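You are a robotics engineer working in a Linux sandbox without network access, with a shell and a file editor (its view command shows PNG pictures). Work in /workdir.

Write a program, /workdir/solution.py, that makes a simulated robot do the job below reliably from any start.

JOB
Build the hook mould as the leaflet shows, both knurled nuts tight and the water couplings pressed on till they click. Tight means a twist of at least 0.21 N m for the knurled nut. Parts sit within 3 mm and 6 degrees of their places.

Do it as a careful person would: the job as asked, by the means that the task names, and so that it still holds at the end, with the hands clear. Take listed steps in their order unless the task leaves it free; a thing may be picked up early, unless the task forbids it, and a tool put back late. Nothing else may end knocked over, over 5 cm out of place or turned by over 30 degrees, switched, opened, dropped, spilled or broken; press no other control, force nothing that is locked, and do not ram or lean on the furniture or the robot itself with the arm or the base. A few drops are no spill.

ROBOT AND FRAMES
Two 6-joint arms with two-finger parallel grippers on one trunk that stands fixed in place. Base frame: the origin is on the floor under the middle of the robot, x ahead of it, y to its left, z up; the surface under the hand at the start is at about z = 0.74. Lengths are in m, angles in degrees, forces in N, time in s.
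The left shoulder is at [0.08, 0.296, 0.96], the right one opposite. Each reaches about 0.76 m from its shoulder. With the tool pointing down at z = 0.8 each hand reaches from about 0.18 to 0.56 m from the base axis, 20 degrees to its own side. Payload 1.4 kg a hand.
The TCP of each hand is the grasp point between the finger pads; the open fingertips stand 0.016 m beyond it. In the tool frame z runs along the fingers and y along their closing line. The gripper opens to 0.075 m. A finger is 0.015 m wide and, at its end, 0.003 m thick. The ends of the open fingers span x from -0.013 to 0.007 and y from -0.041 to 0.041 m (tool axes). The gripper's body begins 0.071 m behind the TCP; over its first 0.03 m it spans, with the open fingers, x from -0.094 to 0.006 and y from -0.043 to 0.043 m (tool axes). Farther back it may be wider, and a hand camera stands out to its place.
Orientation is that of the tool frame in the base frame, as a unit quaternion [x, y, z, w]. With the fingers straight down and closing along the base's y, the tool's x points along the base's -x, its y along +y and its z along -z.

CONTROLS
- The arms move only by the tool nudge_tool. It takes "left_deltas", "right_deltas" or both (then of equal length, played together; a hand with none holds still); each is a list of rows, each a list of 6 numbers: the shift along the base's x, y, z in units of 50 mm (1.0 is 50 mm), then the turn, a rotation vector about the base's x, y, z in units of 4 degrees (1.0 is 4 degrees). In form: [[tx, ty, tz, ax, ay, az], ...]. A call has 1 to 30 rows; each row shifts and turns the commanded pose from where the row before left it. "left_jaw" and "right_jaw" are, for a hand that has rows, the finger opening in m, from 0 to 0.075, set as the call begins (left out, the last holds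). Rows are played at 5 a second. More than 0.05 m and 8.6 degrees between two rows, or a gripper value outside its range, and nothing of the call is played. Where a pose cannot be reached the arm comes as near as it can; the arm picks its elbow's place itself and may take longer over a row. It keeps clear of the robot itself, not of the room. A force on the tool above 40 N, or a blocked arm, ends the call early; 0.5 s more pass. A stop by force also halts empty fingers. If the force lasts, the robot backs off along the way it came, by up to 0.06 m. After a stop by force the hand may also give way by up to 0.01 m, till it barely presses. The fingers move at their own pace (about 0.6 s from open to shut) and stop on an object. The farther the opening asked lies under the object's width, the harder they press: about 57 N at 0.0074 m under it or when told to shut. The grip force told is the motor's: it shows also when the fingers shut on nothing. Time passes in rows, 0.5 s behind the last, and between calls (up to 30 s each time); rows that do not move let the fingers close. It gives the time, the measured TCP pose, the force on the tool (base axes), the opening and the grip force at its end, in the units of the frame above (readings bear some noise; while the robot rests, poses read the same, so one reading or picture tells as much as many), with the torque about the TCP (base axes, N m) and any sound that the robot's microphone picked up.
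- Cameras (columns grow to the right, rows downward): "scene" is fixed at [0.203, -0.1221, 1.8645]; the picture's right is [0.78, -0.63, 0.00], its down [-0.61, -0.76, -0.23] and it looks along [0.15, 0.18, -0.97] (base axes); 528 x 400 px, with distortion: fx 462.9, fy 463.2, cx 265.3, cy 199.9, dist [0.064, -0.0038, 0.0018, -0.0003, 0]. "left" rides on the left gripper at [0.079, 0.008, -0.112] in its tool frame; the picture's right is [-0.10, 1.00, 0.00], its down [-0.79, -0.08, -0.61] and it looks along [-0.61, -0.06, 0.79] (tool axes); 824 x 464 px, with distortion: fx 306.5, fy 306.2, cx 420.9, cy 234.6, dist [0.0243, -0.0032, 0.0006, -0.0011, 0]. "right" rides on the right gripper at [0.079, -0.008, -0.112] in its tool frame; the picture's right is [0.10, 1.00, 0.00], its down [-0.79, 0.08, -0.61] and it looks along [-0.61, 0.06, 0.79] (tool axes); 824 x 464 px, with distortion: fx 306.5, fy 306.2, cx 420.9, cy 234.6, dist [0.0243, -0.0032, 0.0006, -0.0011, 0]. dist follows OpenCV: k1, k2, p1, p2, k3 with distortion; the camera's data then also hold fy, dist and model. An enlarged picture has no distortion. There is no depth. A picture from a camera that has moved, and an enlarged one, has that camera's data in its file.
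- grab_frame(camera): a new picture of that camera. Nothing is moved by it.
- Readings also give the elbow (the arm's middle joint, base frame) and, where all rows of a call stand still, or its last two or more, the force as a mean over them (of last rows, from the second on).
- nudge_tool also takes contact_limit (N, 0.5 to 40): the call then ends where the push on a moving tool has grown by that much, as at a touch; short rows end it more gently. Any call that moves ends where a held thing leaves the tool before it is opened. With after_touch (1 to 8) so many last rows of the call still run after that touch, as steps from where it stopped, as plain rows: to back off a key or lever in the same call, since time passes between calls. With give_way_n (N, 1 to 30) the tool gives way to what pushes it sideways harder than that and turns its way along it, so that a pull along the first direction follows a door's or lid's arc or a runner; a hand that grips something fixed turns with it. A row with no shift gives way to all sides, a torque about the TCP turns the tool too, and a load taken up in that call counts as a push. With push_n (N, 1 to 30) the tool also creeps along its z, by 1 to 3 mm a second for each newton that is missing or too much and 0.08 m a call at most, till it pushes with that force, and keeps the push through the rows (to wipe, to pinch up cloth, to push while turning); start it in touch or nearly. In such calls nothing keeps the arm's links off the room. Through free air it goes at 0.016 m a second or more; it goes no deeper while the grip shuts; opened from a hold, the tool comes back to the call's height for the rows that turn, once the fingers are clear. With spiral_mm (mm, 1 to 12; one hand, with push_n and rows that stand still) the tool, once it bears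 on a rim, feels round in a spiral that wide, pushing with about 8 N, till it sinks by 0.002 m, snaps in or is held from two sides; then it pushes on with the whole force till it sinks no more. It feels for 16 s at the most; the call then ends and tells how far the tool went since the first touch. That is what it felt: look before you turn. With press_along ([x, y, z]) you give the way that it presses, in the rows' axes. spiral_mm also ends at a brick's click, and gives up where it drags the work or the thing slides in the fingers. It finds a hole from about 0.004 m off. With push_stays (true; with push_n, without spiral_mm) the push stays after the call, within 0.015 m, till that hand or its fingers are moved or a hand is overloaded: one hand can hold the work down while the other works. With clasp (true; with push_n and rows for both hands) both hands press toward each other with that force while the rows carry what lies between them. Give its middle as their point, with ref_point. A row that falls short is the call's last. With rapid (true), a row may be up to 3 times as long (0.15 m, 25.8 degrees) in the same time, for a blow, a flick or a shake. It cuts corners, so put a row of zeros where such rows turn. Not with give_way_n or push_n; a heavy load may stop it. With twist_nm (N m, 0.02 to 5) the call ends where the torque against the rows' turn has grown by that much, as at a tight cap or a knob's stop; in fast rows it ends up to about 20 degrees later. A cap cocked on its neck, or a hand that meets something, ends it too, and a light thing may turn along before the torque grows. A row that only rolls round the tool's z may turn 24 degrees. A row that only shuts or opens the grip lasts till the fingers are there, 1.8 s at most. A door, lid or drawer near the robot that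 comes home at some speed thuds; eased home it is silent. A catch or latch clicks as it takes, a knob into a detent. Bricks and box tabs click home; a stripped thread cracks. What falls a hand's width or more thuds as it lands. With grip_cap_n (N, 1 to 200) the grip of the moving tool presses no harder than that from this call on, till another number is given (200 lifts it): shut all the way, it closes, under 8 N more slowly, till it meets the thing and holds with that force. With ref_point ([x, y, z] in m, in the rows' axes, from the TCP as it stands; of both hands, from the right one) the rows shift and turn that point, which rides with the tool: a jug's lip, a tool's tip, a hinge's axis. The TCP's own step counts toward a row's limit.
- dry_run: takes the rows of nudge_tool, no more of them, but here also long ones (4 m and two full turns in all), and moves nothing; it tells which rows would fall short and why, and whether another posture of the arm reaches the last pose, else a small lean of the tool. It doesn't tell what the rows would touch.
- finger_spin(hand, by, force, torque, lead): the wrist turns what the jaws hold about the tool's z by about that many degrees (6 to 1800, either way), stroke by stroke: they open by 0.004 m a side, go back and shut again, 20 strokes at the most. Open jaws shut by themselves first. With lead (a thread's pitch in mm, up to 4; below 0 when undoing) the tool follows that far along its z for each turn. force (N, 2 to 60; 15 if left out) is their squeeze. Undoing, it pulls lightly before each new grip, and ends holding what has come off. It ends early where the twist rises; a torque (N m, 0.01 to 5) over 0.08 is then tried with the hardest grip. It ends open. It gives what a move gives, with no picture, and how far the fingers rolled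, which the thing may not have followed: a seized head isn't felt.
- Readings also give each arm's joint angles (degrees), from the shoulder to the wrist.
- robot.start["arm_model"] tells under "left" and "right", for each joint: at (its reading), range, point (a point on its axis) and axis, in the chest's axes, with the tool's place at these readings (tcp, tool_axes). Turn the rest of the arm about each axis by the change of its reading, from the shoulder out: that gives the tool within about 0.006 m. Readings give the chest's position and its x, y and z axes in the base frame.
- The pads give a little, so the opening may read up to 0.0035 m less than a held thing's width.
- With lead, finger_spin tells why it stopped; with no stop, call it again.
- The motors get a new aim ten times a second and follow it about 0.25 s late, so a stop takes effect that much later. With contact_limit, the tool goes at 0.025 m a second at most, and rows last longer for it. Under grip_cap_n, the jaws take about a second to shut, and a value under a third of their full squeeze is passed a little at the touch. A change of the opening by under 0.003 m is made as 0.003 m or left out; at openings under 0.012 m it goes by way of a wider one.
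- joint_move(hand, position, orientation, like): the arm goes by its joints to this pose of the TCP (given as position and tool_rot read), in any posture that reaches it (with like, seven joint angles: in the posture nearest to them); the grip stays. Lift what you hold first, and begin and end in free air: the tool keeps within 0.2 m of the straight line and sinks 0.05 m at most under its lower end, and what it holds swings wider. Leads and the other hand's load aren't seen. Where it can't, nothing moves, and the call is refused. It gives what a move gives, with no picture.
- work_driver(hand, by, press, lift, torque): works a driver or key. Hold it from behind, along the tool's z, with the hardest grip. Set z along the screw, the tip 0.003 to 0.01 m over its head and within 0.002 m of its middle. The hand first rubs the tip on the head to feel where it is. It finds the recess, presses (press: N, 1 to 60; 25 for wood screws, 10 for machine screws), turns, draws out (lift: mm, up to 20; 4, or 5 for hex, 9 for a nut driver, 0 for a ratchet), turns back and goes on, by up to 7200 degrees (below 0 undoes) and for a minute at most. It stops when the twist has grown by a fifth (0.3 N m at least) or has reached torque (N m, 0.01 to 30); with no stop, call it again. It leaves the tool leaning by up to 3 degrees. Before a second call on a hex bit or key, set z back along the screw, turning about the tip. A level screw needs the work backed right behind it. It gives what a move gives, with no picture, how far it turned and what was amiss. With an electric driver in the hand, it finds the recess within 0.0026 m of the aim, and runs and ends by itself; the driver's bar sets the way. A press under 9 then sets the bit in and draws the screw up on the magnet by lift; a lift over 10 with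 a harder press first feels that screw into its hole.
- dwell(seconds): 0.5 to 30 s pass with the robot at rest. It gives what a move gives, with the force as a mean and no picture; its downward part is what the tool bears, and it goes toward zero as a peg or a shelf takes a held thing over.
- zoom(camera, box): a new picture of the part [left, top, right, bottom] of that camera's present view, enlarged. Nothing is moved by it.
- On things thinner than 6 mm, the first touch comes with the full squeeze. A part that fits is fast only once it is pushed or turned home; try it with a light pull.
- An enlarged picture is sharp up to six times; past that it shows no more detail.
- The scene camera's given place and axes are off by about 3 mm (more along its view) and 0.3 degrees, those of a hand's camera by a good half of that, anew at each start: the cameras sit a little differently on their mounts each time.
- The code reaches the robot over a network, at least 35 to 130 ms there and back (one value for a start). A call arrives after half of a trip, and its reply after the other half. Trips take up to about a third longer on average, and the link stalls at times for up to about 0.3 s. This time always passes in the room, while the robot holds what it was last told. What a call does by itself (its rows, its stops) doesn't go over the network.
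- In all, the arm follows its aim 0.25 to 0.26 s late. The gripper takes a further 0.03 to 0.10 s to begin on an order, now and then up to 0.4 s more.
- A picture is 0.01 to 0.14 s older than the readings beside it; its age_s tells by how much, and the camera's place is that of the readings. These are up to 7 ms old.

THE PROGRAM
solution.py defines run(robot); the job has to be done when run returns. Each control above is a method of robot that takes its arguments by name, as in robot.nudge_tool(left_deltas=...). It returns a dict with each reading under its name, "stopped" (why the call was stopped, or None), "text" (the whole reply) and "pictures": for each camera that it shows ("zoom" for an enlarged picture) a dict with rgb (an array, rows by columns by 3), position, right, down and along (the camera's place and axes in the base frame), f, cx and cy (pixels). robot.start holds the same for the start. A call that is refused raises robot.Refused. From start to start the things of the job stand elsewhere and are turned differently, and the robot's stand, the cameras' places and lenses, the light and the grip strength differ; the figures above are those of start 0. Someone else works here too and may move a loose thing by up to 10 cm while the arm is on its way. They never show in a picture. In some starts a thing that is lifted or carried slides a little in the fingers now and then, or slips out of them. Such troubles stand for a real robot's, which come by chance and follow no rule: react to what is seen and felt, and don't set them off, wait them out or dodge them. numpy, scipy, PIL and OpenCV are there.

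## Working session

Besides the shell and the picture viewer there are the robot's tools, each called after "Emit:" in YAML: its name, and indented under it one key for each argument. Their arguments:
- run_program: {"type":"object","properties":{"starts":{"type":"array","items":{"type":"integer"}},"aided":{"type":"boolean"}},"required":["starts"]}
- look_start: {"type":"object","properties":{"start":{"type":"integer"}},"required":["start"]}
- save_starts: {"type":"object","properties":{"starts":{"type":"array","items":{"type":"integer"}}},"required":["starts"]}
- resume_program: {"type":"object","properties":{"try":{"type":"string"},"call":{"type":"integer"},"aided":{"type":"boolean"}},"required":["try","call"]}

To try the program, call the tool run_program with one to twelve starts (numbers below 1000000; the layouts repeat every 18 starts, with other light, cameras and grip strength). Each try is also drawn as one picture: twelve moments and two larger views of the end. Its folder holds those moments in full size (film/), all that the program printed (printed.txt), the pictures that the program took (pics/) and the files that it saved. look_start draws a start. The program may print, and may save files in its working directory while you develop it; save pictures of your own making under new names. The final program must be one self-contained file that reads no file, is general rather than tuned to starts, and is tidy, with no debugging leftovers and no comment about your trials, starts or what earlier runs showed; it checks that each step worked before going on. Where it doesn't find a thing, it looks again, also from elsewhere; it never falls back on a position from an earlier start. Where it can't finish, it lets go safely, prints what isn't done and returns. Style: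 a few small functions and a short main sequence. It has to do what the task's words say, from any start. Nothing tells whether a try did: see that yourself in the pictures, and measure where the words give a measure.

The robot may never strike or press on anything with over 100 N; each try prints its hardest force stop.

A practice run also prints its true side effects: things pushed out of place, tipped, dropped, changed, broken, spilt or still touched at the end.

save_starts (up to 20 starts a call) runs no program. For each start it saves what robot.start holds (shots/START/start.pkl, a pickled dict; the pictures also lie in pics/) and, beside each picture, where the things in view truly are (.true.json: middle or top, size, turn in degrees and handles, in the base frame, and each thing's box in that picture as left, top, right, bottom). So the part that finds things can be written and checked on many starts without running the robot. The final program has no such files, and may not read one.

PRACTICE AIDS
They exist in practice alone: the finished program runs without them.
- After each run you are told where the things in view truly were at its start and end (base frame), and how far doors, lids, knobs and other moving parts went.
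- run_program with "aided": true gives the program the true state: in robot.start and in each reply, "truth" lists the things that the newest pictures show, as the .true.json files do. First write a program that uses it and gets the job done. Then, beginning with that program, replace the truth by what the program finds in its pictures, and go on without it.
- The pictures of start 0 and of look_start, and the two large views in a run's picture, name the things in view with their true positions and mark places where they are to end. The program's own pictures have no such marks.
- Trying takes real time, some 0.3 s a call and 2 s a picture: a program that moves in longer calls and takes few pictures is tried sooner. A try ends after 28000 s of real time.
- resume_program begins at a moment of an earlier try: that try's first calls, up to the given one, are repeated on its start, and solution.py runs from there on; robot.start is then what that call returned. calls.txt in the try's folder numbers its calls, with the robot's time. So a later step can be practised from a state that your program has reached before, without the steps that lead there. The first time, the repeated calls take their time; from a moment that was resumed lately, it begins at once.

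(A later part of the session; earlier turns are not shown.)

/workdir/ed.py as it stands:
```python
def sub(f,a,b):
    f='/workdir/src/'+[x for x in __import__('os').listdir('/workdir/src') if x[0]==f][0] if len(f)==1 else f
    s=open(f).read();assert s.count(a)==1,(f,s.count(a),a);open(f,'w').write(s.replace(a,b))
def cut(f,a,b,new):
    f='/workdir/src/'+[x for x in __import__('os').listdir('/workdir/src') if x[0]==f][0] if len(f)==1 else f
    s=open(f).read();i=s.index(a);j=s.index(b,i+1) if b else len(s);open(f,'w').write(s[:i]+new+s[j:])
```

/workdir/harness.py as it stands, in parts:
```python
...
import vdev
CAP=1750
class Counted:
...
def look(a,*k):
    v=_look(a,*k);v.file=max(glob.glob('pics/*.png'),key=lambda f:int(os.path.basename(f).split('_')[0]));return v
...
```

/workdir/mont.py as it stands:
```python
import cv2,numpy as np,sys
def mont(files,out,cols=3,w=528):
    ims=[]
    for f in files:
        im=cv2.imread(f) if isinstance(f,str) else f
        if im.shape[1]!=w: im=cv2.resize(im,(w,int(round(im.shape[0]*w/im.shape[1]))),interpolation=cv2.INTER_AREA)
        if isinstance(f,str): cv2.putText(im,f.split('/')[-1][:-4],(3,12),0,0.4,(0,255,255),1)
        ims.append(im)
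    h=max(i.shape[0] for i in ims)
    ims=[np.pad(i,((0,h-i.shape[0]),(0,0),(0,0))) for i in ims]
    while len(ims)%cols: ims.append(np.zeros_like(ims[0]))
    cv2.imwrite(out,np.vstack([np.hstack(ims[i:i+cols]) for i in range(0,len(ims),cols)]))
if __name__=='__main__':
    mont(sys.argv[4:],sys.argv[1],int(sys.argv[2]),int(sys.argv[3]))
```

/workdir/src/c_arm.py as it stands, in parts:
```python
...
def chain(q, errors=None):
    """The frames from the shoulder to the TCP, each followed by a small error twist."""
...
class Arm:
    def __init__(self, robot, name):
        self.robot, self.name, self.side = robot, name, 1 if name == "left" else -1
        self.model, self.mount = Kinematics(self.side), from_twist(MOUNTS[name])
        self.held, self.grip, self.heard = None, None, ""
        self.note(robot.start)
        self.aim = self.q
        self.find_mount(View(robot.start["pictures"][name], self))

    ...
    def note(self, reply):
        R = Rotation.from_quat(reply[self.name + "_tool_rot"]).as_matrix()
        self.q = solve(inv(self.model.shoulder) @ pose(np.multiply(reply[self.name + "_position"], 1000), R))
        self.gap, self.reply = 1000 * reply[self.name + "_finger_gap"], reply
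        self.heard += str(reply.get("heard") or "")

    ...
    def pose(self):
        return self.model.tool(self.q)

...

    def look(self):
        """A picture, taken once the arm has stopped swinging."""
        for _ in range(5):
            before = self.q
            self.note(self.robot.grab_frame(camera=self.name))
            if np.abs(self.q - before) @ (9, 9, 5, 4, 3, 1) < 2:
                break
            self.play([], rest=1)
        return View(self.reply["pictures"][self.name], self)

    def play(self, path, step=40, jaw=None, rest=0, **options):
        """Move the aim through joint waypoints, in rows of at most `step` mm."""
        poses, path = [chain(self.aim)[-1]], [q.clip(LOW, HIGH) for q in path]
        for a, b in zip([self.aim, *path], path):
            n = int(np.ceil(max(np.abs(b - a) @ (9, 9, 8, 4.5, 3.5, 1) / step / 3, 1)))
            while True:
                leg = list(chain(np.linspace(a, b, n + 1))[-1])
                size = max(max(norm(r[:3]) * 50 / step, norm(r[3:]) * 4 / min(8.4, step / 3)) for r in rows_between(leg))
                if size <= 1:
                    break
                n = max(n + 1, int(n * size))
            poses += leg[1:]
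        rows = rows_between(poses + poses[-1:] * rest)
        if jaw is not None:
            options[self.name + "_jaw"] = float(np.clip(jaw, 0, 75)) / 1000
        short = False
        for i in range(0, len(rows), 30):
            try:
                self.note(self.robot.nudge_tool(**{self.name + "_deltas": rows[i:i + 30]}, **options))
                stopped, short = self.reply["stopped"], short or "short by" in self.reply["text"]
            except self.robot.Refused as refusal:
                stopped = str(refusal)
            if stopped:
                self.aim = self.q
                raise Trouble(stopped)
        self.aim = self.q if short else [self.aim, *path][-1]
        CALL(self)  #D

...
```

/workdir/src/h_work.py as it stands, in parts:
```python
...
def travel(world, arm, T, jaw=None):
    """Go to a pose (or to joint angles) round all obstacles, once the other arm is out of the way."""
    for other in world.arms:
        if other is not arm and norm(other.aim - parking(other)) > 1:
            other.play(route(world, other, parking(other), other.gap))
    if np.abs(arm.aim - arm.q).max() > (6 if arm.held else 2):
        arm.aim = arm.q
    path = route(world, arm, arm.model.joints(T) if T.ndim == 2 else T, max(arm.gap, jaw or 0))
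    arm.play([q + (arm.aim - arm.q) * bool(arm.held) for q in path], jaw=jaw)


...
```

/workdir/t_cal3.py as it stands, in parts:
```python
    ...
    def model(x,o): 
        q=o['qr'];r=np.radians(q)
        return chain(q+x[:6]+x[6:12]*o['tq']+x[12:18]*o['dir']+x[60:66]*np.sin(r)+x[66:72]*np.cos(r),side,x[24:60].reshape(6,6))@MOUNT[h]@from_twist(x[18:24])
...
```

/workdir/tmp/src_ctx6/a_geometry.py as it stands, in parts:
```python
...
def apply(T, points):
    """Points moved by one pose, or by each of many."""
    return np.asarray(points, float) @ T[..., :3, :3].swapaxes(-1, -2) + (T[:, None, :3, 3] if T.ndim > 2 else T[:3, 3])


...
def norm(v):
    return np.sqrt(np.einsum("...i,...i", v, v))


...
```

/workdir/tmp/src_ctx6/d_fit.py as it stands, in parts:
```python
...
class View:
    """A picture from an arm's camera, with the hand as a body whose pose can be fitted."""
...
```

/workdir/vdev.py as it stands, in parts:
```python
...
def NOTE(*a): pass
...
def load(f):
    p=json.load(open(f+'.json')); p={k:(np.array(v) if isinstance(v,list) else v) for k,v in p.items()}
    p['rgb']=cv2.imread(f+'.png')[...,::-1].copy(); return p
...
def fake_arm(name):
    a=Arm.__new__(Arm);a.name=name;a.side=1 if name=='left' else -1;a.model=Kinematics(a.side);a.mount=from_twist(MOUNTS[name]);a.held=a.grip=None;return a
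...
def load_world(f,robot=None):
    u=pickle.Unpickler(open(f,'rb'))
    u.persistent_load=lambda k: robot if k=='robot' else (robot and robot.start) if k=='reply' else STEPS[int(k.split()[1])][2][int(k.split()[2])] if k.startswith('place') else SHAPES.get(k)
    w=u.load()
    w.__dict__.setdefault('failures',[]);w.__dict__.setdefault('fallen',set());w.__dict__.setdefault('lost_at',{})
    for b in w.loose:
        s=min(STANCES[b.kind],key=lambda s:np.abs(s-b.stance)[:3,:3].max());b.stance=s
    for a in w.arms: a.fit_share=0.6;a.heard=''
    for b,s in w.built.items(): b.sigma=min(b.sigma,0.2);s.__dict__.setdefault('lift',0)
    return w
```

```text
truly, at the start (base frame, m): mould base middle [0.429, 0.049, 0.789], turned -93.0 degrees; spacer block middle [0.313, 0.22, 0.755], turned 97.0 degrees; return spring middle [0.296, 0.121, 0.75], turned -110.0 degrees; spacer block middle [0.282, -0.392, 0.755], turned 17.0 degrees; return spring middle [0.347, -0.219, 0.75], turned 153.0 degrees; ejector plate middle [0.554, 0.055, 0.767], turned -81.0 degrees; pocket plate middle [0.539, 0.471, 0.748], turned -69.0 degrees; cavity insert middle [0.315, 0.523, 0.748], turned 78.0 degrees; cavity insert middle [0.408, 0.335, 0.748], turned -100.0 degrees; cavity insert middle [0.238, 0.06, 0.748], turned -172.0 degrees; cavity insert middle [0.384, -0.133, 0.748], turned -138.0 degrees; runner bar middle [0.259, -0.091, 0.748], turned -146.0 degrees; cover plate middle [0.51, -0.225, 0.751], turned -75.0 degrees; sprue bush middle [0.421, -0.213, 0.755], turned -82.0 degrees; locating ring middle [0.241, -0.305, 0.745], turned 71.0 degrees; knurled nut middle [0.504, 0.283, 0.747], turned 27.0 degrees
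truly, at the end (base frame, m): mould base middle [0.429, 0.049, 0.789], turned -93.0 degrees; spacer block middle [0.313, 0.22, 0.755], turned 97.0 degrees; return spring middle [0.296, 0.121, 0.75], turned -110.0 degrees; spacer block middle [0.282, -0.392, 0.755], turned 17.0 degrees; return spring middle [0.347, -0.219, 0.75], turned 153.0 degrees; ejector plate middle [0.554, 0.055, 0.767], turned -81.0 degrees; pocket plate middle [0.539, 0.471, 0.748], turned -69.0 degrees; cavity insert middle [0.315, 0.523, 0.748], turned 78.0 degrees; cavity insert middle [0.408, 0.335, 0.748], turned -100.0 degrees; cavity insert middle [0.238, 0.06, 0.748], turned -172.0 degrees; cavity insert middle [0.384, -0.133, 0.748], turned -138.0 degrees; runner bar middle [0.259, -0.091, 0.748], turned -146.0 degrees; cover plate middle [0.51, -0.225, 0.751], turned -75.0 degrees; sprue bush middle [0.421, -0.213, 0.755], turned -82.0 degrees; locating ring middle [0.241, -0.305, 0.745], turned 71.0 degrees; knurled nut middle [0.504, 0.283, 0.747], turned 27.0 degrees
Traceback (most recent call last):
  File "solution.py", line 4, in run
    def run(robot): harness.go(robot)
                    ~~~~~~~~~~^^^^^^^
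  File "/workdir/harness.py", line 57, in go
    else: vdev.run(R)
          ~~~~~~~~^^^
  File "/workdir/src/h_work.py", line 417, in run
    if all(any(survey(world, arm, attempt) for attempt in range(4)) for arm in world.arms):
       ~~~^^^^^^^^^^^^^^^^^^^^^^^^^^^^^^^^^^^^^^^^^^^^^^^^^^^^^^^^^^^^^^^^^^^^^^^^^^^^^^^^
  File "/workdir/src/h_work.py", line 417, in <genexpr>
    if all(any(survey(world, arm, attempt) for attempt in range(4)) for arm in world.arms):
           ~~~^^^^^^^^^^^^^^^^^^^^^^^^^^^^^^^^^^^^^^^^^^^^^^^^^^^^^
  File "/workdir/src/h_work.py", line 417, in <genexpr>
    if all(any(survey(world, arm, attempt) for attempt in range(4)) for arm in world.arms):
               ~~~~~~^^^^^^^^^^^^^^^^^^^^^
  File "/workdir/src/h_work.py", line 52, in survey
    views.append(arm.look())
                 ~~~~~~~~^^
  File "/workdir/harness.py", line 45, in look
    v=_look(a,*k);v.file=max(glob.glob('pics/*.png'),key=lambda f:int(os.path.basename(f).split('_')[0]));return v
  File "/workdir/src/c_arm.py", line 181, in look
    self.note(self.robot.grab_frame(camera=self.name))
    ~~~~~~~~~^^^^^^^^^^^^^^^^^^^^^^^^^^^^^^^^^^^^^^^^^
  File "/workdir/src/c_arm.py", line 165, in note
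    R = Rotation.from_quat(reply[self.name + "_tool_rot"]).as_matrix()
                           ~~~~~^^^^^^^^^^^^^^^^^^^^^^^^^
KeyError: 'left_tool_rot'

start 207: the program crashed; ended at 8 s after 4 calls; force stops 0; side effects: none; picture: runs/039_start207/film.png
truly, at the start (base frame, m): mould base middle [0.442, -0.017, 0.789], turned 93.0 degrees; spacer block middle [0.327, 0.164, 0.755], turned 51.0 degrees; return spring middle [0.601, 0.009, 0.75], turned 42.0 degrees; spacer block middle [0.255, -0.355, 0.755], turned -64.0 degrees; return spring middle [0.359, -0.133, 0.75], turned 180.0 degrees; ejector plate middle [0.53, -0.01, 0.767], turned -89.0 degrees; pocket plate middle [0.594, 0.246, 0.748], turned -1.0 degrees; cavity insert middle [0.242, 0.285, 0.748], turned -167.0 degrees; cavity insert middle [0.572, 0.134, 0.748], turned 18.0 degrees; cavity insert middle [0.329, -0.277, 0.748], turned 151.0 degrees; cavity insert middle [0.588, -0.154, 0.748], turned -170.0 degrees; runner bar middle [0.304, 0.273, 0.748], turned -167.0 degrees; cover plate middle [0.513, -0.341, 0.751], turned -106.0 degrees; sprue bush middle [0.228, 0.133, 0.755], turned -2.0 degrees; locating ring middle [0.333, -0.459, 0.745], turned 173.0 degrees; knurled nut middle [0.425, 0.167, 0.747], turned -120.0 degrees
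truly, at the end (base frame, m): mould base middle [0.442, -0.017, 0.789], turned 93.0 degrees; spacer block middle [0.327, 0.164, 0.755], turned 51.0 degrees; return spring middle [0.601, 0.009, 0.75], turned 42.0 degrees; spacer block middle [0.255, -0.355, 0.755], turned -64.0 degrees; return spring middle [0.359, -0.133, 0.75], turned 180.0 degrees; ejector plate middle [0.53, -0.01, 0.767], turned -89.0 degrees; pocket plate middle [0.594, 0.246, 0.748], turned -1.0 degrees; cavity insert middle [0.242, 0.285, 0.748], turned -167.0 degrees; cavity insert middle [0.572, 0.134, 0.748], turned 18.0 degrees; cavity insert middle [0.329, -0.277, 0.748], turned 151.0 degrees; cavity insert middle [0.588, -0.154, 0.748], turned -170.0 degrees; runner bar middle [0.304, 0.273, 0.748], turned -167.0 degrees; cover plate middle [0.513, -0.341, 0.751], turned -106.0 degrees; sprue bush middle [0.228, 0.133, 0.755], turned -2.0 degrees; locating ring middle [0.333, -0.459, 0.745], turned 173.0 degrees; knurled nut middle [0.425, 0.167, 0.747], turned -120.0 degrees
Traceback (most recent call last):
  File "solution.py", line 4, in run
    def run(robot): harness.go(robot)
                    ~~~~~~~~~~^^^^^^^
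  File "/workdir/harness.py", line 57, in go
    else: vdev.run(R)
          ~~~~~~~~^^^
  File "/workdir/src/h_work.py", line 417, in run
    if all(any(survey(world, arm, attempt) for attempt in range(4)) for arm in world.arms):
       ~~~^^^^^^^^^^^^^^^^^^^^^^^^^^^^^^^^^^^^^^^^^^^^^^^^^^^^^^^^^^^^^^^^^^^^^^^^^^^^^^^^
  File "/workdir/src/h_work.py", line 417, in <genexpr>
    if all(any(survey(world, arm, attempt) for attempt in range(4)) for arm in world.arms):
           ~~~^^^^^^^^^^^^^^^^^^^^^^^^^^^^^^^^^^^^^^^^^^^^^^^^^^^^^
  File "/workdir/src/h_work.py", line 417, in <genexpr>
    if all(any(survey(world, arm, attempt) for attempt in range(4)) for arm in world.arms):
               ~~~~~~^^^^^^^^^^^^^^^^^^^^^
  File "/workdir/src/h_work.py", line 52, in survey
    views.append(arm.look())
                 ~~~~~~~~^^
  File "/workdir/harness.py", line 45, in look
    v=_look(a,*k);v.file=max(glob.glob('pics/*.png'),key=lambda f:int(os.path.basename(f).split('_')[0]));return v
  File "/workdir/src/c_arm.py", line 181, in look
    self.note(self.robot.grab_frame(camera=self.name))
    ~~~~~~~~~^^^^^^^^^^^^^^^^^^^^^^^^^^^^^^^^^^^^^^^^^
  File "/workdir/src/c_arm.py", line 165, in note
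    R = Rotation.from_quat(reply[self.name + "_tool_rot"]).as_matrix()
                           ~~~~~^^^^^^^^^^^^^^^^^^^^^^^^^
KeyError: 'left_tool_rot'

start 209: the program crashed; ended at 9 s after 4 calls; force stops 0; side effects: none; picture: runs/039_start209/film.png
truly, at the start (base frame, m): mould base middle [0.415, -0.082, 0.789], turned -93.0 degrees; spacer block middle [0.439, 0.319, 0.755], turned -14.0 degrees; return spring middle [0.271, -0.01, 0.75], turned 161.0 degrees; spacer block middle [0.669, -0.315, 0.755], turned 63.0 degrees; return spring middle [0.371, -0.335, 0.75], turned 155.0 degrees; ejector plate middle [0.547, -0.024, 0.767], turned -84.0 degrees; pocket plate middle [0.508, 0.283, 0.748], turned 89.0 degrees; cavity insert middle [0.33, 0.304, 0.748], turned 179.0 degrees; cavity insert middle [0.247, 0.081, 0.748], turned 165.0 degrees; cavity insert middle [0.299, -0.162, 0.748], turned 77.0 degrees; cavity insert middle [0.316, -0.231, 0.748], turned -124.0 degrees; runner bar middle [0.377, 0.101, 0.748], turned 8.0 degrees; cover plate middle [0.518, -0.299, 0.751], turned -95.0 degrees; sprue bush middle [0.237, 0.259, 0.755], turned -15.0 degrees; locating ring middle [0.304, -0.43, 0.745], turned 155.0 degrees; knurled nut middle [0.307, 0.133, 0.747], turned -72.0 degrees
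truly, at the end (base frame, m): mould base middle [0.415, -0.082, 0.789], turned -93.0 degrees; spacer block middle [0.439, 0.319, 0.755], turned -14.0 degrees; return spring middle [0.271, -0.01, 0.75], turned 161.0 degrees; spacer block middle [0.669, -0.315, 0.755], turned 63.0 degrees; return spring middle [0.371, -0.335, 0.75], turned 155.0 degrees; ejector plate middle [0.547, -0.024, 0.767], turned -84.0 degrees; pocket plate middle [0.508, 0.283, 0.748], turned 89.0 degrees; cavity insert middle [0.33, 0.304, 0.748], turned 179.0 degrees; cavity insert middle [0.247, 0.081, 0.748], turned 165.0 degrees; cavity insert middle [0.299, -0.162, 0.748], turned 77.0 degrees; cavity insert middle [0.316, -0.231, 0.748], turned -124.0 degrees; runner bar middle [0.377, 0.101, 0.748], turned 8.0 degrees; cover plate middle [0.518, -0.299, 0.751], turned -95.0 degrees; sprue bush middle [0.237, 0.259, 0.755], turned -15.0 degrees; locating ring middle [0.304, -0.43, 0.745], turned 155.0 degrees; knurled nut middle [0.307, 0.133, 0.747], turned -72.0 degrees
Traceback (most recent call last):
  File "solution.py", line 4, in run
    def run(robot): harness.go(robot)
                    ~~~~~~~~~~^^^^^^^
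  File "/workdir/harness.py", line 57, in go
    else: vdev.run(R)
          ~~~~~~~~^^^
  File "/workdir/src/h_work.py", line 417, in run
    if all(any(survey(world, arm, attempt) for attempt in range(4)) for arm in world.arms):
       ~~~^^^^^^^^^^^^^^^^^^^^^^^^^^^^^^^^^^^^^^^^^^^^^^^^^^^^^^^^^^^^^^^^^^^^^^^^^^^^^^^^
  File "/workdir/src/h_work.py", line 417, in <genexpr>
    if all(any(survey(world, arm, attempt) for attempt in range(4)) for arm in world.arms):
           ~~~^^^^^^^^^^^^^^^^^^^^^^^^^^^^^^^^^^^^^^^^^^^^^^^^^^^^^
  File "/workdir/src/h_work.py", line 417, in <genexpr>
    if all(any(survey(world, arm, attempt) for attempt in range(4)) for arm in world.arms):
               ~~~~~~^^^^^^^^^^^^^^^^^^^^^
  File "/workdir/src/h_work.py", line 52, in survey
    views.append(arm.look())
                 ~~~~~~~~^^
  File "/workdir/harness.py", line 45, in look
    v=_look(a,*k);v.file=max(glob.glob('pics/*.png'),key=lambda f:int(os.path.basename(f).split('_')[0]));return v
  File "/workdir/src/c_arm.py", line 181, in look
    self.note(self.robot.grab_frame(camera=self.name))
    ~~~~~~~~~^^^^^^^^^^^^^^^^^^^^^^^^^^^^^^^^^^^^^^^^^
  File "/workdir/src/c_arm.py", line 165, in note
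    R = Rotation.from_quat(reply[self.name + "_tool_rot"]).as_matrix()
                           ~~~~~^^^^^^^^^^^^^^^^^^^^^^^^^
KeyError: 'left_tool_rot'

start 210: the program crashed; ended at 8 s after 4 calls; force stops 0; side effects: none; picture: runs/039_start210/film.png
truly, at the start (base frame, m): mould base middle [0.402, 0.081, 0.789], turned -90.0 degrees; spacer block middle [0.307, 0.241, 0.755], turned -37.0 degrees; return spring middle [0.395, 0.462, 0.75], turned 0.0 degrees; spacer block middle [0.27, -0.151, 0.755], turned 113.0 degrees; return spring middle [0.307, 0.102, 0.75], turned 101.0 degrees; ejector plate middle [0.554, 0.085, 0.767], turned 95.0 degrees; pocket plate middle [0.501, 0.312, 0.748], turned -90.0 degrees; cavity insert middle [0.258, -0.058, 0.748], turned -155.0 degrees; cavity insert middle [0.408, 0.41, 0.748], turned -178.0 degrees; cavity insert middle [0.382, -0.153, 0.748], turned -180.0 degrees; cavity insert middle [0.34, -0.088, 0.748], turned -101.0 degrees; runner bar middle [0.268, 0.138, 0.748], turned 92.0 degrees; cover plate middle [0.541, -0.16, 0.751], turned -85.0 degrees; sprue bush middle [0.334, -0.29, 0.755], turned 87.0 degrees; locating ring middle [0.454, -0.27, 0.745], turned 163.0 degrees; knurled nut middle [0.593, 0.326, 0.747], turned 77.0 degrees
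truly, at the end (base frame, m): mould base middle [0.402, 0.081, 0.789], turned -90.0 degrees; spacer block middle [0.307, 0.241, 0.755], turned -37.0 degrees; return spring middle [0.395, 0.462, 0.75], turned 0.0 degrees; spacer block middle [0.27, -0.151, 0.755], turned 113.0 degrees; return spring middle [0.307, 0.102, 0.75], turned 101.0 degrees; ejector plate middle [0.554, 0.085, 0.767], turned 95.0 degrees; pocket plate middle [0.501, 0.312, 0.748], turned -90.0 degrees; cavity insert middle [0.258, -0.058, 0.748], turned -155.0 degrees; cavity insert middle [0.408, 0.41, 0.748], turned -178.0 degrees; cavity insert middle [0.382, -0.153, 0.748], turned -180.0 degrees; cavity insert middle [0.34, -0.088, 0.748], turned -101.0 degrees; runner bar middle [0.268, 0.138, 0.748], turned 92.0 degrees; cover plate middle [0.541, -0.16, 0.751], turned -85.0 degrees; sprue bush middle [0.334, -0.29, 0.755], turned 87.0 degrees; locating ring middle [0.454, -0.27, 0.745], turned 163.0 degrees; knurled nut middle [0.593, 0.326, 0.747], turned 77.0 degrees
Traceback (most recent call last):
  File "solution.py", line 4, in run
    def run(robot): harness.go(robot)
                    ~~~~~~~~~~^^^^^^^
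  File "/workdir/harness.py", line 57, in go
    else: vdev.run(R)
          ~~~~~~~~^^^
  File "/workdir/src/h_work.py", line 417, in run
    if all(any(survey(world, arm, attempt) for attempt in range(4)) for arm in world.arms):
       ~~~^^^^^^^^^^^^^^^^^^^^^^^^^^^^^^^^^^^^^^^^^^^^^^^^^^^^^^^^^^^^^^^^^^^^^^^^^^^^^^^^
  File "/workdir/src/h_work.py", line 417, in <genexpr>
    if all(any(survey(world, arm, attempt) for attempt in range(4)) for arm in world.arms):
           ~~~^^^^^^^^^^^^^^^^^^^^^^^^^^^^^^^^^^^^^^^^^^^^^^^^^^^^^
  File "/workdir/src/h_work.py", line 417, in <genexpr>
    if all(any(survey(world, arm, attempt) for attempt in range(4)) for arm in world.arms):
               ~~~~~~^^^^^^^^^^^^^^^^^^^^^
  File "/workdir/src/h_work.py", line 52, in survey
    views.append(arm.look())
                 ~~~~~~~~^^
  File "/workdir/harness.py", line 45, in look
    v=_look(a,*k);v.file=max(glob.glob('pics/*.png'),key=lambda f:int(os.path.basename(f).split('_')[0]));return v
  File "/workdir/src/c_arm.py", line 181, in look
    self.note(self.robot.grab_frame(camera=self.name))
    ~~~~~~~~~^^^^^^^^^^^^^^^^^^^^^^^^^^^^^^^^^^^^^^^^^
  File "/workdir/src/c_arm.py", line 165, in note
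    R = Rotation.from_quat(reply[self.name + "_tool_rot"]).as_matrix()
                           ~~~~~^^^^^^^^^^^^^^^^^^^^^^^^^
KeyError: 'left_tool_rot'

start 211: the program crashed; ended at 7 s after 4 calls; force stops 0; side effects: none; picture: runs/039_start211/film.png
truly, at the start (base frame, m): mould base middle [0.459, 0.04, 0.789], turned -101.0 degrees; spacer block middle [0.371, 0.231, 0.755], turned 83.0 degrees; return spring middle [0.669, 0.505, 0.75], turned 133.0 degrees; spacer block middle [0.53, -0.182, 0.755], turned 49.0 degrees; return spring middle [0.668, -0.265, 0.75], turned 19.0 degrees; ejector plate middle [0.584, -0.008, 0.767], turned -86.0 degrees; pocket plate middle [0.604, 0.352, 0.748], turned -89.0 degrees; cavity insert middle [0.305, 0.071, 0.748], turned -52.0 degrees; cavity insert middle [0.495, 0.245, 0.748], turned -73.0 degrees; cavity insert middle [0.355, -0.077, 0.748], turned 8.0 degrees; cavity insert middle [0.398, -0.204, 0.748], turned -71.0 degrees; runner bar middle [0.535, 0.325, 0.748], turned 19.0 degrees; cover plate middle [0.546, -0.362, 0.751], turned 95.0 degrees; sprue bush middle [0.346, 0.133, 0.755], turned 166.0 degrees; locating ring middle [0.412, -0.35, 0.745], turned -173.0 degrees; knurled nut middle [0.335, 0.474, 0.747], turned 45.0 degrees
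truly, at the end (base frame, m): mould base middle [0.459, 0.04, 0.789], turned -101.0 degrees; spacer block middle [0.371, 0.231, 0.755], turned 83.0 degrees; return spring middle [0.669, 0.505, 0.75], turned 133.0 degrees; spacer block middle [0.53, -0.182, 0.755], turned 49.0 degrees; return spring middle [0.668, -0.265, 0.75], turned 19.0 degrees; ejector plate middle [0.584, -0.008, 0.767], turned -86.0 degrees; pocket plate middle [0.604, 0.352, 0.748], turned -89.0 degrees; cavity insert middle [0.305, 0.071, 0.748], turned -52.0 degrees; cavity insert middle [0.495, 0.245, 0.748], turned -73.0 degrees; cavity insert middle [0.355, -0.077, 0.748], turned 8.0 degrees; cavity insert middle [0.398, -0.204, 0.748], turned -71.0 degrees; runner bar middle [0.535, 0.325, 0.748], turned 19.0 degrees; cover plate middle [0.546, -0.362, 0.751], turned 95.0 degrees; sprue bush middle [0.346, 0.133, 0.755], turned 166.0 degrees; locating ring middle [0.412, -0.35, 0.745], turned -173.0 degrees; knurled nut middle [0.335, 0.474, 0.747], turned 45.0 degrees
Traceback (most recent call last):
  File "solution.py", line 4, in run
    def run(robot): harness.go(robot)
                    ~~~~~~~~~~^^^^^^^
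  File "/workdir/harness.py", line 57, in go
    else: vdev.run(R)
          ~~~~~~~~^^^
  File "/workdir/src/h_work.py", line 417, in run
    if all(any(survey(world, arm, attempt) for attempt in range(4)) for arm in world.arms):
       ~~~^^^^^^^^^^^^^^^^^^^^^^^^^^^^^^^^^^^^^^^^^^^^^^^^^^^^^^^^^^^^^^^^^^^^^^^^^^^^^^^^
  File "/workdir/src/h_work.py", line 417, in <genexpr>
    if all(any(survey(world, arm, attempt) for attempt in range(4)) for arm in world.arms):
           ~~~^^^^^^^^^^^^^^^^^^^^^^^^^^^^^^^^^^^^^^^^^^^^^^^^^^^^^
  File "/workdir/src/h_work.py", line 417, in <genexpr>
    if all(any(survey(world, arm, attempt) for attempt in range(4)) for arm in world.arms):
               ~~~~~~^^^^^^^^^^^^^^^^^^^^^
  File "/workdir/src/h_work.py", line 52, in survey
    views.append(arm.look())
                 ~~~~~~~~^^
  File "/workdir/harness.py", line 45, in look
    v=_look(a,*k);v.file=max(glob.glob('pics/*.png'),key=lambda f:int(os.path.basename(f).split('_')[0]));return v
  File "/workdir/src/c_arm.py", line 181, in look
    self.note(self.robot.grab_frame(camera=self.name))
    ~~~~~~~~~^^^^^^^^^^^^^^^^^^^^^^^^^^^^^^^^^^^^^^^^^
  File "/workdir/src/c_arm.py", line 165, in note
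    R = Rotation.from_quat(reply[self.name + "_tool_rot"]).as_matrix()
                           ~~~~~^^^^^^^^^^^^^^^^^^^^^^^^^
KeyError: 'left_tool_rot'

start 212: the program crashed; ended at 8 s after 4 calls; force stops 0; side effects: none; picture: runs/039_start212/film.png
truly, at the start (base frame, m): mould base middle [0.458, 0.02, 0.789], turned 77.0 degrees; spacer block middle [0.429, 0.413, 0.755], turned 56.0 degrees; return spring middle [0.397, 0.255, 0.75], turned -129.0 degrees; spacer block middle [0.295, -0.209, 0.755], turned -46.0 degrees; return spring middle [0.286, -0.137, 0.75], turned 59.0 degrees; ejector plate middle [0.592, 0.015, 0.767], turned 86.0 degrees; pocket plate middle [0.688, 0.34, 0.748], turned -13.0 degrees; cavity insert middle [0.384, 0.331, 0.748], turned 110.0 degrees; cavity insert middle [0.486, 0.211, 0.748], turned 25.0 degrees; cavity insert middle [0.325, 0.123, 0.748], turned -64.0 degrees; cavity insert middle [0.373, -0.167, 0.748], turned 85.0 degrees; runner bar middle [0.547, -0.172, 0.748], turned -173.0 degrees; cover plate middle [0.564, -0.356, 0.751], turned -99.0 degrees; sprue bush middle [0.363, -0.244, 0.755], turned 7.0 degrees; locating ring middle [0.438, -0.248, 0.745], turned 23.0 degrees; knurled nut middle [0.486, 0.483, 0.747], turned -20.0 degrees
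truly, at the end (base frame, m): mould base middle [0.458, 0.02, 0.789], turned 77.0 degrees; spacer block middle [0.429, 0.413, 0.755], turned 56.0 degrees; return spring middle [0.397, 0.255, 0.75], turned -129.0 degrees; spacer block middle [0.295, -0.209, 0.755], turned -46.0 degrees; return spring middle [0.286, -0.137, 0.75], turned 59.0 degrees; ejector plate middle [0.592, 0.015, 0.767], turned 86.0 degrees; pocket plate middle [0.688, 0.34, 0.748], turned -13.0 degrees; cavity insert middle [0.384, 0.331, 0.748], turned 110.0 degrees; cavity insert middle [0.486, 0.211, 0.748], turned 25.0 degrees; cavity insert middle [0.325, 0.123, 0.748], turned -64.0 degrees; cavity insert middle [0.373, -0.167, 0.748], turned 85.0 degrees; runner bar middle [0.547, -0.172, 0.748], turned -173.0 degrees; cover plate middle [0.564, -0.356, 0.751], turned -99.0 degrees; sprue bush middle [0.363, -0.244, 0.755], turned 7.0 degrees; locating ring middle [0.438, -0.248, 0.745], turned 23.0 degrees; knurled nut middle [0.486, 0.483, 0.747], turned -20.0 degrees
Traceback (most recent call last):
  File "solution.py", line 4, in run
    def run(robot): harness.go(robot)
                    ~~~~~~~~~~^^^^^^^
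  File "/workdir/harness.py", line 57, in go
    else: vdev.run(R)
          ~~~~~~~~^^^
  File "/workdir/src/h_work.py", line 417, in run
    if all(any(survey(world, arm, attempt) for attempt in range(4)) for arm in world.arms):
       ~~~^^^^^^^^^^^^^^^^^^^^^^^^^^^^^^^^^^^^^^^^^^^^^^^^^^^^^^^^^^^^^^^^^^^^^^^^^^^^^^^^
  File "/workdir/src/h_work.py", line 417, in <genexpr>
    if all(any(survey(world, arm, attempt) for attempt in range(4)) for arm in world.arms):
           ~~~^^^^^^^^^^^^^^^^^^^^^^^^^^^^^^^^^^^^^^^^^^^^^^^^^^^^^
  File "/workdir/src/h_work.py", line 417, in <genexpr>
    if all(any(survey(world, arm, attempt) for attempt in range(4)) for arm in world.arms):
               ~~~~~~^^^^^^^^^^^^^^^^^^^^^
  File "/workdir/src/h_work.py", line 52, in survey
    views.append(arm.look())
                 ~~~~~~~~^^
  File "/workdir/harness.py", line 45, in look
    v=_look(a,*k);v.file=max(glob.glob('pics/*.png'),key=lambda f:int(os.path.basename(f).split('_')[0]));return v
  File "/workdir/src/c_arm.py", line 181, in look
    self.note(self.robot.grab_frame(camera=self.name))
    ~~~~~~~~~^^^^^^^^^^^^^^^^^^^^^^^^^^^^^^^^^^^^^^^^^
  File "/workdir/src/c_arm.py", line 165, in note
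    R = Rotation.from_quat(reply[self.name + "_tool_rot"]).as_matrix()
                           ~~~~~^^^^^^^^^^^^^^^^^^^^^^^^^
KeyError: 'left_tool_rot'

start 213: the program crashed; ended at 8 s after 4 calls; force stops 0; side effects: none; picture: runs/039_start213/film.png
truly, at the start (base frame, m): mould base middle [0.383, -0.096, 0.789], turned -90.0 degrees; spacer block middle [0.274, 0.197, 0.755], turned -118.0 degrees; return spring middle [0.295, 0.302, 0.75], turned -166.0 degrees; spacer block middle [0.454, -0.449, 0.755], turned 25.0 degrees; return spring middle [0.374, -0.313, 0.75], turned 170.0 degrees; ejector plate middle [0.565, -0.113, 0.767], turned -94.0 degrees; pocket plate middle [0.533, 0.168, 0.748], turned -91.0 degrees; cavity insert middle [0.413, 0.26, 0.748], turned 42.0 degrees; cavity insert middle [0.256, 0.066, 0.748], turned 155.0 degrees; cavity insert middle [0.282, -0.052, 0.748], turned 23.0 degrees; cavity insert middle [0.233, -0.241, 0.748], turned 7.0 degrees; runner bar middle [0.369, 0.079, 0.748], turned -6.0 degrees; cover plate middle [0.553, -0.419, 0.751], turned -96.0 degrees; sprue bush middle [0.365, -0.448, 0.755], turned 95.0 degrees; locating ring middle [0.358, -0.378, 0.745], turned 96.0 degrees; knurled nut middle [0.627, 0.148, 0.747], turned -47.0 degrees
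truly, at the end (base frame, m): mould base middle [0.383, -0.096, 0.789], turned -90.0 degrees; spacer block middle [0.274, 0.197, 0.755], turned -118.0 degrees; return spring middle [0.295, 0.302, 0.75], turned -166.0 degrees; spacer block middle [0.454, -0.449, 0.755], turned 25.0 degrees; return spring middle [0.374, -0.313, 0.75], turned 170.0 degrees; ejector plate middle [0.565, -0.113, 0.767], turned -94.0 degrees; pocket plate middle [0.533, 0.168, 0.748], turned -91.0 degrees; cavity insert middle [0.413, 0.26, 0.748], turned 42.0 degrees; cavity insert middle [0.256, 0.066, 0.748], turned 155.0 degrees; cavity insert middle [0.282, -0.052, 0.748], turned 23.0 degrees; cavity insert middle [0.233, -0.241, 0.748], turned 7.0 degrees; runner bar middle [0.369, 0.079, 0.748], turned -6.0 degrees; cover plate middle [0.553, -0.419, 0.751], turned -96.0 degrees; sprue bush middle [0.365, -0.448, 0.755], turned 95.0 degrees; locating ring middle [0.358, -0.378, 0.745], turned 96.0 degrees; knurled nut middle [0.627, 0.148, 0.747], turned -47.0 degrees
Traceback (most recent call last):
  File "solution.py", line 4, in run
    def run(robot): harness.go(robot)
                    ~~~~~~~~~~^^^^^^^
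  File "/workdir/harness.py", line 57, in go
    else: vdev.run(R)
          ~~~~~~~~^^^
  File "/workdir/src/h_work.py", line 417, in run
    if all(any(survey(world, arm, attempt) for attempt in range(4)) for arm in world.arms):
       ~~~^^^^^^^^^^^^^^^^^^^^^^^^^^^^^^^^^^^^^^^^^^^^^^^^^^^^^^^^^^^^^^^^^^^^^^^^^^^^^^^^
  File "/workdir/src/h_work.py", line 417, in <genexpr>
    if all(any(survey(world, arm, attempt) for attempt in range(4)) for arm in world.arms):
           ~~~^^^^^^^^^^^^^^^^^^^^^^^^^^^^^^^^^^^^^^^^^^^^^^^^^^^^^
  File "/workdir/src/h_work.py", line 417, in <genexpr>
    if all(any(survey(world, arm, attempt) for attempt in range(4)) for arm in world.arms):
               ~~~~~~^^^^^^^^^^^^^^^^^^^^^
  File "/workdir/src/h_work.py", line 52, in survey
    views.append(arm.look())
                 ~~~~~~~~^^
  File "/workdir/harness.py", line 45, in look
    v=_look(a,*k);v.file=max(glob.glob('pics/*.png'),key=lambda f:int(os.path.basename(f).split('_')[0]));return v
  File "/workdir/src/c_arm.py", line 181, in look
    self.note(self.robot.grab_frame(camera=self.name))
    ~~~~~~~~~^^^^^^^^^^^^^^^^^^^^^^^^^^^^^^^^^^^^^^^^^
  File "/workdir/src/c_arm.py", line 165, in note
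    R = Rotation.from_quat(reply[self.name + "_tool_rot"]).as_matrix()
                           ~~~~~^^^^^^^^^^^^^^^^^^^^^^^^^
KeyError: 'left_tool_rot'

start 214: the program crashed; ended at 7 s after 4 calls; force stops 0; side effects: none; picture: runs/039_start214/film.png
truly, at the start (base frame, m): mould base middle [0.46, -0.01, 0.789], turned -90.0 degrees; spacer block middle [0.402, 0.222, 0.755], turned -98.0 degrees; return spring middle [0.502, 0.364, 0.75], turned 91.0 degrees; spacer block middle [0.281, 0.107, 0.755], turned -11.0 degrees; return spring middle [0.425, -0.351, 0.75], turned -89.0 degrees; ejector plate middle [0.584, 0.099, 0.767], turned 77.0 degrees; pocket plate middle [0.6, 0.263, 0.748], turned -175.0 degrees; cavity insert middle [0.373, 0.335, 0.748], turned -15.0 degrees; cavity insert middle [0.36, 0.05, 0.748], turned 176.0 degrees; cavity insert middle [0.372, -0.174, 0.748], turned 25.0 degrees; cavity insert middle [0.59, -0.118, 0.748], turned -114.0 degrees; runner bar middle [0.296, -0.147, 0.748], turned -109.0 degrees; cover plate middle [0.552, -0.367, 0.751], turned -91.0 degrees; sprue bush middle [0.293, 0.017, 0.755], turned -85.0 degrees; locating ring middle [0.465, -0.442, 0.745], turned 41.0 degrees; knurled nut middle [0.458, 0.422, 0.747], turned -163.0 degrees
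truly, at the end (base frame, m): mould base middle [0.46, -0.01, 0.789], turned -90.0 degrees; spacer block middle [0.402, 0.222, 0.755], turned -98.0 degrees; return spring middle [0.502, 0.364, 0.75], turned 91.0 degrees; spacer block middle [0.281, 0.107, 0.755], turned -11.0 degrees; return spring middle [0.425, -0.351, 0.75], turned -89.0 degrees; ejector plate middle [0.584, 0.099, 0.767], turned 77.0 degrees; pocket plate middle [0.6, 0.263, 0.748], turned -175.0 degrees; cavity insert middle [0.373, 0.335, 0.748], turned -15.0 degrees; cavity insert middle [0.36, 0.05, 0.748], turned 176.0 degrees; cavity insert middle [0.372, -0.174, 0.748], turned 25.0 degrees; cavity insert middle [0.59, -0.118, 0.748], turned -114.0 degrees; runner bar middle [0.296, -0.147, 0.748], turned -109.0 degrees; cover plate middle [0.552, -0.367, 0.751], turned -91.0 degrees; sprue bush middle [0.293, 0.017, 0.755], turned -85.0 degrees; locating ring middle [0.465, -0.442, 0.745], turned 41.0 degrees; knurled nut middle [0.458, 0.422, 0.747], turned -163.0 degrees
Traceback (most recent call last):
  File "solution.py", line 4, in run
    def run(robot): harness.go(robot)
                    ~~~~~~~~~~^^^^^^^
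  File "/workdir/harness.py", line 57, in go
    else: vdev.run(R)
          ~~~~~~~~^^^
  File "/workdir/src/h_work.py", line 417, in run
    if all(any(survey(world, arm, attempt) for attempt in range(4)) for arm in world.arms):
       ~~~^^^^^^^^^^^^^^^^^^^^^^^^^^^^^^^^^^^^^^^^^^^^^^^^^^^^^^^^^^^^^^^^^^^^^^^^^^^^^^^^
  File "/workdir/src/h_work.py", line 417, in <genexpr>
    if all(any(survey(world, arm, attempt) for attempt in range(4)) for arm in world.arms):
           ~~~^^^^^^^^^^^^^^^^^^^^^^^^^^^^^^^^^^^^^^^^^^^^^^^^^^^^^
  File "/workdir/src/h_work.py", line 417, in <genexpr>
    if all(any(survey(world, arm, attempt) for attempt in range(4)) for arm in world.arms):
               ~~~~~~^^^^^^^^^^^^^^^^^^^^^
  File "/workdir/src/h_work.py", line 52, in survey
    views.append(arm.look())
                 ~~~~~~~~^^
  File "/workdir/harness.py", line 45, in look
    v=_look(a,*k);v.file=max(glob.glob('pics/*.png'),key=lambda f:int(os.path.basename(f).split('_')[0]));return v
  File "/workdir/src/c_arm.py", line 181, in look
    self.note(self.robot.grab_frame(camera=self.name))
    ~~~~~~~~~^^^^^^^^^^^^^^^^^^^^^^^^^^^^^^^^^^^^^^^^^
  File "/workdir/src/c_arm.py", line 165, in note
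    R = Rotation.from_quat(reply[self.name + "_tool_rot"]).as_matrix()
                           ~~~~~^^^^^^^^^^^^^^^^^^^^^^^^^
KeyError: 'left_tool_rot'

start 215: the program crashed; ended at 9 s after 4 calls; force stops 0; side effects: none; picture: runs/039_start215/film.png
truly, at the start (base frame, m): mould base middle [0.367, -0.079, 0.789], turned -89.0 degrees; spacer block middle [0.34, 0.193, 0.755], turned 28.0 degrees; return spring middle [0.309, 0.364, 0.75], turned -14.0 degrees; spacer block middle [0.337, -0.413, 0.755], turned 57.0 degrees; return spring middle [0.493, -0.226, 0.75], turned -97.0 degrees; ejector plate middle [0.466, -0.092, 0.767], turned -88.0 degrees; pocket plate middle [0.437, 0.195, 0.748], turned -100.0 degrees; cavity insert middle [0.528, 0.203, 0.748], turned 1.0 degrees; cavity insert middle [0.241, 0.117, 0.748], turned 86.0 degrees; cavity insert middle [0.189, -0.433, 0.748], turned 34.0 degrees; cavity insert middle [0.493, -0.271, 0.748], turned 93.0 degrees; runner bar middle [0.544, -0.141, 0.748], turned -171.0 degrees; cover plate middle [0.549, -0.359, 0.751], turned 10.0 degrees; sprue bush middle [0.263, -0.26, 0.755], turned 65.0 degrees; locating ring middle [0.215, -0.346, 0.745], turned -19.0 degrees; knurled nut middle [0.198, 0.257, 0.747], turned -110.0 degrees
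truly, at the end (base frame, m): mould base middle [0.367, -0.079, 0.789], turned -89.0 degrees; spacer block middle [0.34, 0.193, 0.755], turned 28.0 degrees; return spring middle [0.309, 0.364, 0.75], turned -14.0 degrees; spacer block middle [0.337, -0.413, 0.755], turned 57.0 degrees; return spring middle [0.493, -0.226, 0.75], turned -97.0 degrees; ejector plate middle [0.466, -0.092, 0.767], turned -88.0 degrees; pocket plate middle [0.437, 0.195, 0.748], turned -100.0 degrees; cavity insert middle [0.528, 0.203, 0.748], turned 1.0 degrees; cavity insert middle [0.241, 0.117, 0.748], turned 86.0 degrees; cavity insert middle [0.189, -0.433, 0.748], turned 34.0 degrees; cavity insert middle [0.493, -0.271, 0.748], turned 93.0 degrees; runner bar middle [0.544, -0.141, 0.748], turned -171.0 degrees; cover plate middle [0.549, -0.359, 0.751], turned 10.0 degrees; sprue bush middle [0.263, -0.26, 0.755], turned 65.0 degrees; locating ring middle [0.215, -0.346, 0.745], turned -19.0 degrees; knurled nut middle [0.198, 0.257, 0.747], turned -110.0 degrees
Traceback (most recent call last):
  File "solution.py", line 4, in run
    def run(robot): harness.go(robot)
                    ~~~~~~~~~~^^^^^^^
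  File "/workdir/harness.py", line 57, in go
    else: vdev.run(R)
          ~~~~~~~~^^^
  File "/workdir/src/h_work.py", line 417, in run
    if all(any(survey(world, arm, attempt) for attempt in range(4)) for arm in world.arms):
       ~~~^^^^^^^^^^^^^^^^^^^^^^^^^^^^^^^^^^^^^^^^^^^^^^^^^^^^^^^^^^^^^^^^^^^^^^^^^^^^^^^^
  File "/workdir/src/h_work.py", line 417, in <genexpr>
    if all(any(survey(world, arm, attempt) for attempt in range(4)) for arm in world.arms):
           ~~~^^^^^^^^^^^^^^^^^^^^^^^^^^^^^^^^^^^^^^^^^^^^^^^^^^^^^
  File "/workdir/src/h_work.py", line 417, in <genexpr>
    if all(any(survey(world, arm, attempt) for attempt in range(4)) for arm in world.arms):
               ~~~~~~^^^^^^^^^^^^^^^^^^^^^
  File "/workdir/src/h_work.py", line 52, in survey
    views.append(arm.look())
                 ~~~~~~~~^^
  File "/workdir/harness.py", line 45, in look
    v=_look(a,*k);v.file=max(glob.glob('pics/*.png'),key=lambda f:int(os.path.basename(f).split('_')[0]));return v
  File "/workdir/src/c_arm.py", line 181, in look
    self.note(self.robot.grab_frame(camera=self.name))
    ~~~~~~~~~^^^^^^^^^^^^^^^^^^^^^^^^^^^^^^^^^^^^^^^^^
  File "/workdir/src/c_arm.py", line 165, in note
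    R = Rotation.from_quat(reply[self.name + "_tool_rot"]).as_matrix()
                           ~~~~~^^^^^^^^^^^^^^^^^^^^^^^^^
KeyError: 'left_tool_rot'
```

```bash
cd /workdir; python - <<'E'
from ed import *
cut('c','    def look(self):','    def play(','''    def look(self):
        """A picture, taken once the arm has stopped swinging."""
        for _ in range(5):
            picture = self.robot.grab_frame(camera=self.name)["pictures"][self.name]
            if norm(self.eye(picture) - self.eye_at_rest) < 2.5:
                break
            NOTE("   swinging", self.eye(picture) - self.eye_at_rest)  #D
            self.play([], rest=1)
        return View(picture, self)

    def eye(self, picture):
        """The camera's place when it took the picture, relative to the tool as last read."""
        return apply(inv(self.model.shoulder @ chain(self.q)[-1]), np.multiply(picture["position"], 1000))

''')
sub('c','        self.aim = self.q\n        self.find_mount','        self.aim, self.eye_at_rest = self.q, self.eye(robot.start["pictures"][name])\n        self.find_mount')
sub('h','for q in path], jaw=jaw)','for q in path], jaw=jaw, rest=1)')
sub('/workdir/harness.py','CAP=1750','CAP=75')
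sub('/workdir/vdev.py',"a.fit_share=0.6;a.heard=''","a.fit_share=0.6;a.heard='';a.__dict__.setdefault('eye_at_rest',np.array([79,8*a.side,-112.]))")
E
python - <<'E'
import sys;sys.path.insert(0,'/workdir')
from vdev import *
for d in ('runs/038_start21','runs/038_start28'):
    V=pickle.load(open('/workdir/'+d+'/views.pkl','rb'))
    for arm in ('left','right'):
        e=[]
        for v in V[12:]:
            if v['arm']!=arm: continue
            j=json.load(open('/workdir/'+d+'/'+v['file'][:-4]+'.json'));side=1 if v['arm']=='left' else -1
            e.append(apply(inv(pose((60,300*side,960))@chain(v['q'])[-1]),np.array(j['position'])*1e3))
        s=pickle.load(open('/workdir/shots/3/start.pkl','rb'))
        a=fake_arm(arm);a.heard='';a.note(s);e0=a.eye(s['pictures'][arm])
        print(d,arm,np.mean(e,0),np.std(e,0),e0,np.percentile(norm(e-e0),[50,90,100]))
E
```

```text
runs/038_start21 left [  78.58    7.67 -111.78] [0.67 1.18 0.33] [  79.72    8.54 -112.24] [2.28 2.69 3.05]
runs/038_start21 right [  78.71   -8.15 -112.03] [0.88 1.02 0.28] [  79.94   -6.84 -111.98] [2.31 2.73 3.25]
runs/038_start28 left [  79.2     7.05 -111.94] [0.68 0.48 0.22] [  79.72    8.54 -112.24] [1.86 2.29 2.79]
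runs/038_start28 right [  79.32   -8.35 -112.15] [0.61 0.45 0.25] [  79.94   -6.84 -111.98] [1.87 2.32 2.61]
```

```bash
cd /workdir; python - <<'E'
from ed import *
cut('c','    def eye(self, picture):','    def play(','''    def eye(self, picture):
        """How far the camera was, when it took the picture, from where the last readings put it."""
        return np.multiply(picture["position"], 1000) - apply(self.model.shoulder @ chain(self.q)[-1], MOUNTS[self.name][:3])

''')
sub('c','self.eye_at_rest) < 2.5','self.eye_at_rest) < 2.2')
sub('/workdir/vdev.py',"np.array([79,8*a.side,-112.])","np.zeros(3)")
E
```

```text
(no output)
```

Emit:
run_program:
  starts: [198]
  aided: true

```text
start 198: the program ran to its end; ended at 101 s after 76 calls; force stops 0; side effects: mould spacer0 is still touched; picture: runs/040_start198/film.png
truly, at the start (base frame, m): mould base middle [0.41, 0.09, 0.789], turned -90.0 degrees; spacer block middle [0.553, 0.272, 0.755], turned -82.0 degrees; return spring middle [0.323, 0.286, 0.75], turned 169.0 degrees; spacer block middle [0.257, -0.043, 0.755], turned -83.0 degrees; return spring middle [0.36, -0.1, 0.75], turned 154.0 degrees; ejector plate middle [0.536, 0.144, 0.767], turned 124.0 degrees; pocket plate middle [0.561, 0.487, 0.748], turned 45.0 degrees; cavity insert middle [0.255, 0.303, 0.748], turned 38.0 degrees; cavity insert middle [0.381, 0.305, 0.748], turned 118.0 degrees; cavity insert middle [0.423, -0.173, 0.748], turned -179.0 degrees; cavity insert middle [0.296, -0.221, 0.748], turned -155.0 degrees; runner bar middle [0.299, 0.178, 0.748], turned 143.0 degrees; cover plate middle [0.502, -0.187, 0.751], turned -91.0 degrees; sprue bush middle [0.239, 0.085, 0.755], turned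 87.0 degrees; locating ring middle [0.375, -0.343, 0.745], turned -124.0 degrees; knurled nut middle [0.347, 0.475, 0.747], turned -21.0 degrees
truly, at the end (base frame, m): mould base middle [0.41, 0.09, 0.789], turned -90.0 degrees; spacer block middle [0.41, -0.016, 0.798], turned -90.0 degrees; return spring middle [0.323, 0.286, 0.75], turned 169.0 degrees; spacer block middle [0.254, -0.04, 0.755], turned -84.0 degrees; return spring middle [0.36, -0.1, 0.75], turned 154.0 degrees; ejector plate middle [0.536, 0.144, 0.767], turned 124.0 degrees; pocket plate middle [0.561, 0.487, 0.748], turned 45.0 degrees; cavity insert middle [0.255, 0.303, 0.748], turned 38.0 degrees; cavity insert middle [0.381, 0.305, 0.748], turned 118.0 degrees; cavity insert middle [0.423, -0.173, 0.748], turned -179.0 degrees; cavity insert middle [0.296, -0.221, 0.748], turned -155.0 degrees; runner bar middle [0.299, 0.178, 0.748], turned 143.0 degrees; cover plate middle [0.502, -0.187, 0.751], turned -91.0 degrees; sprue bush middle [0.239, 0.085, 0.755], turned 87.0 degrees; locating ring middle [0.375, -0.343, 0.745], turned -124.0 degrees; knurled nut middle [0.347, 0.475, 0.747], turned -21.0 degrees
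40 stopped in row 1 (left hand): the held thing left the tool; the commanded pose is now the measured one
```

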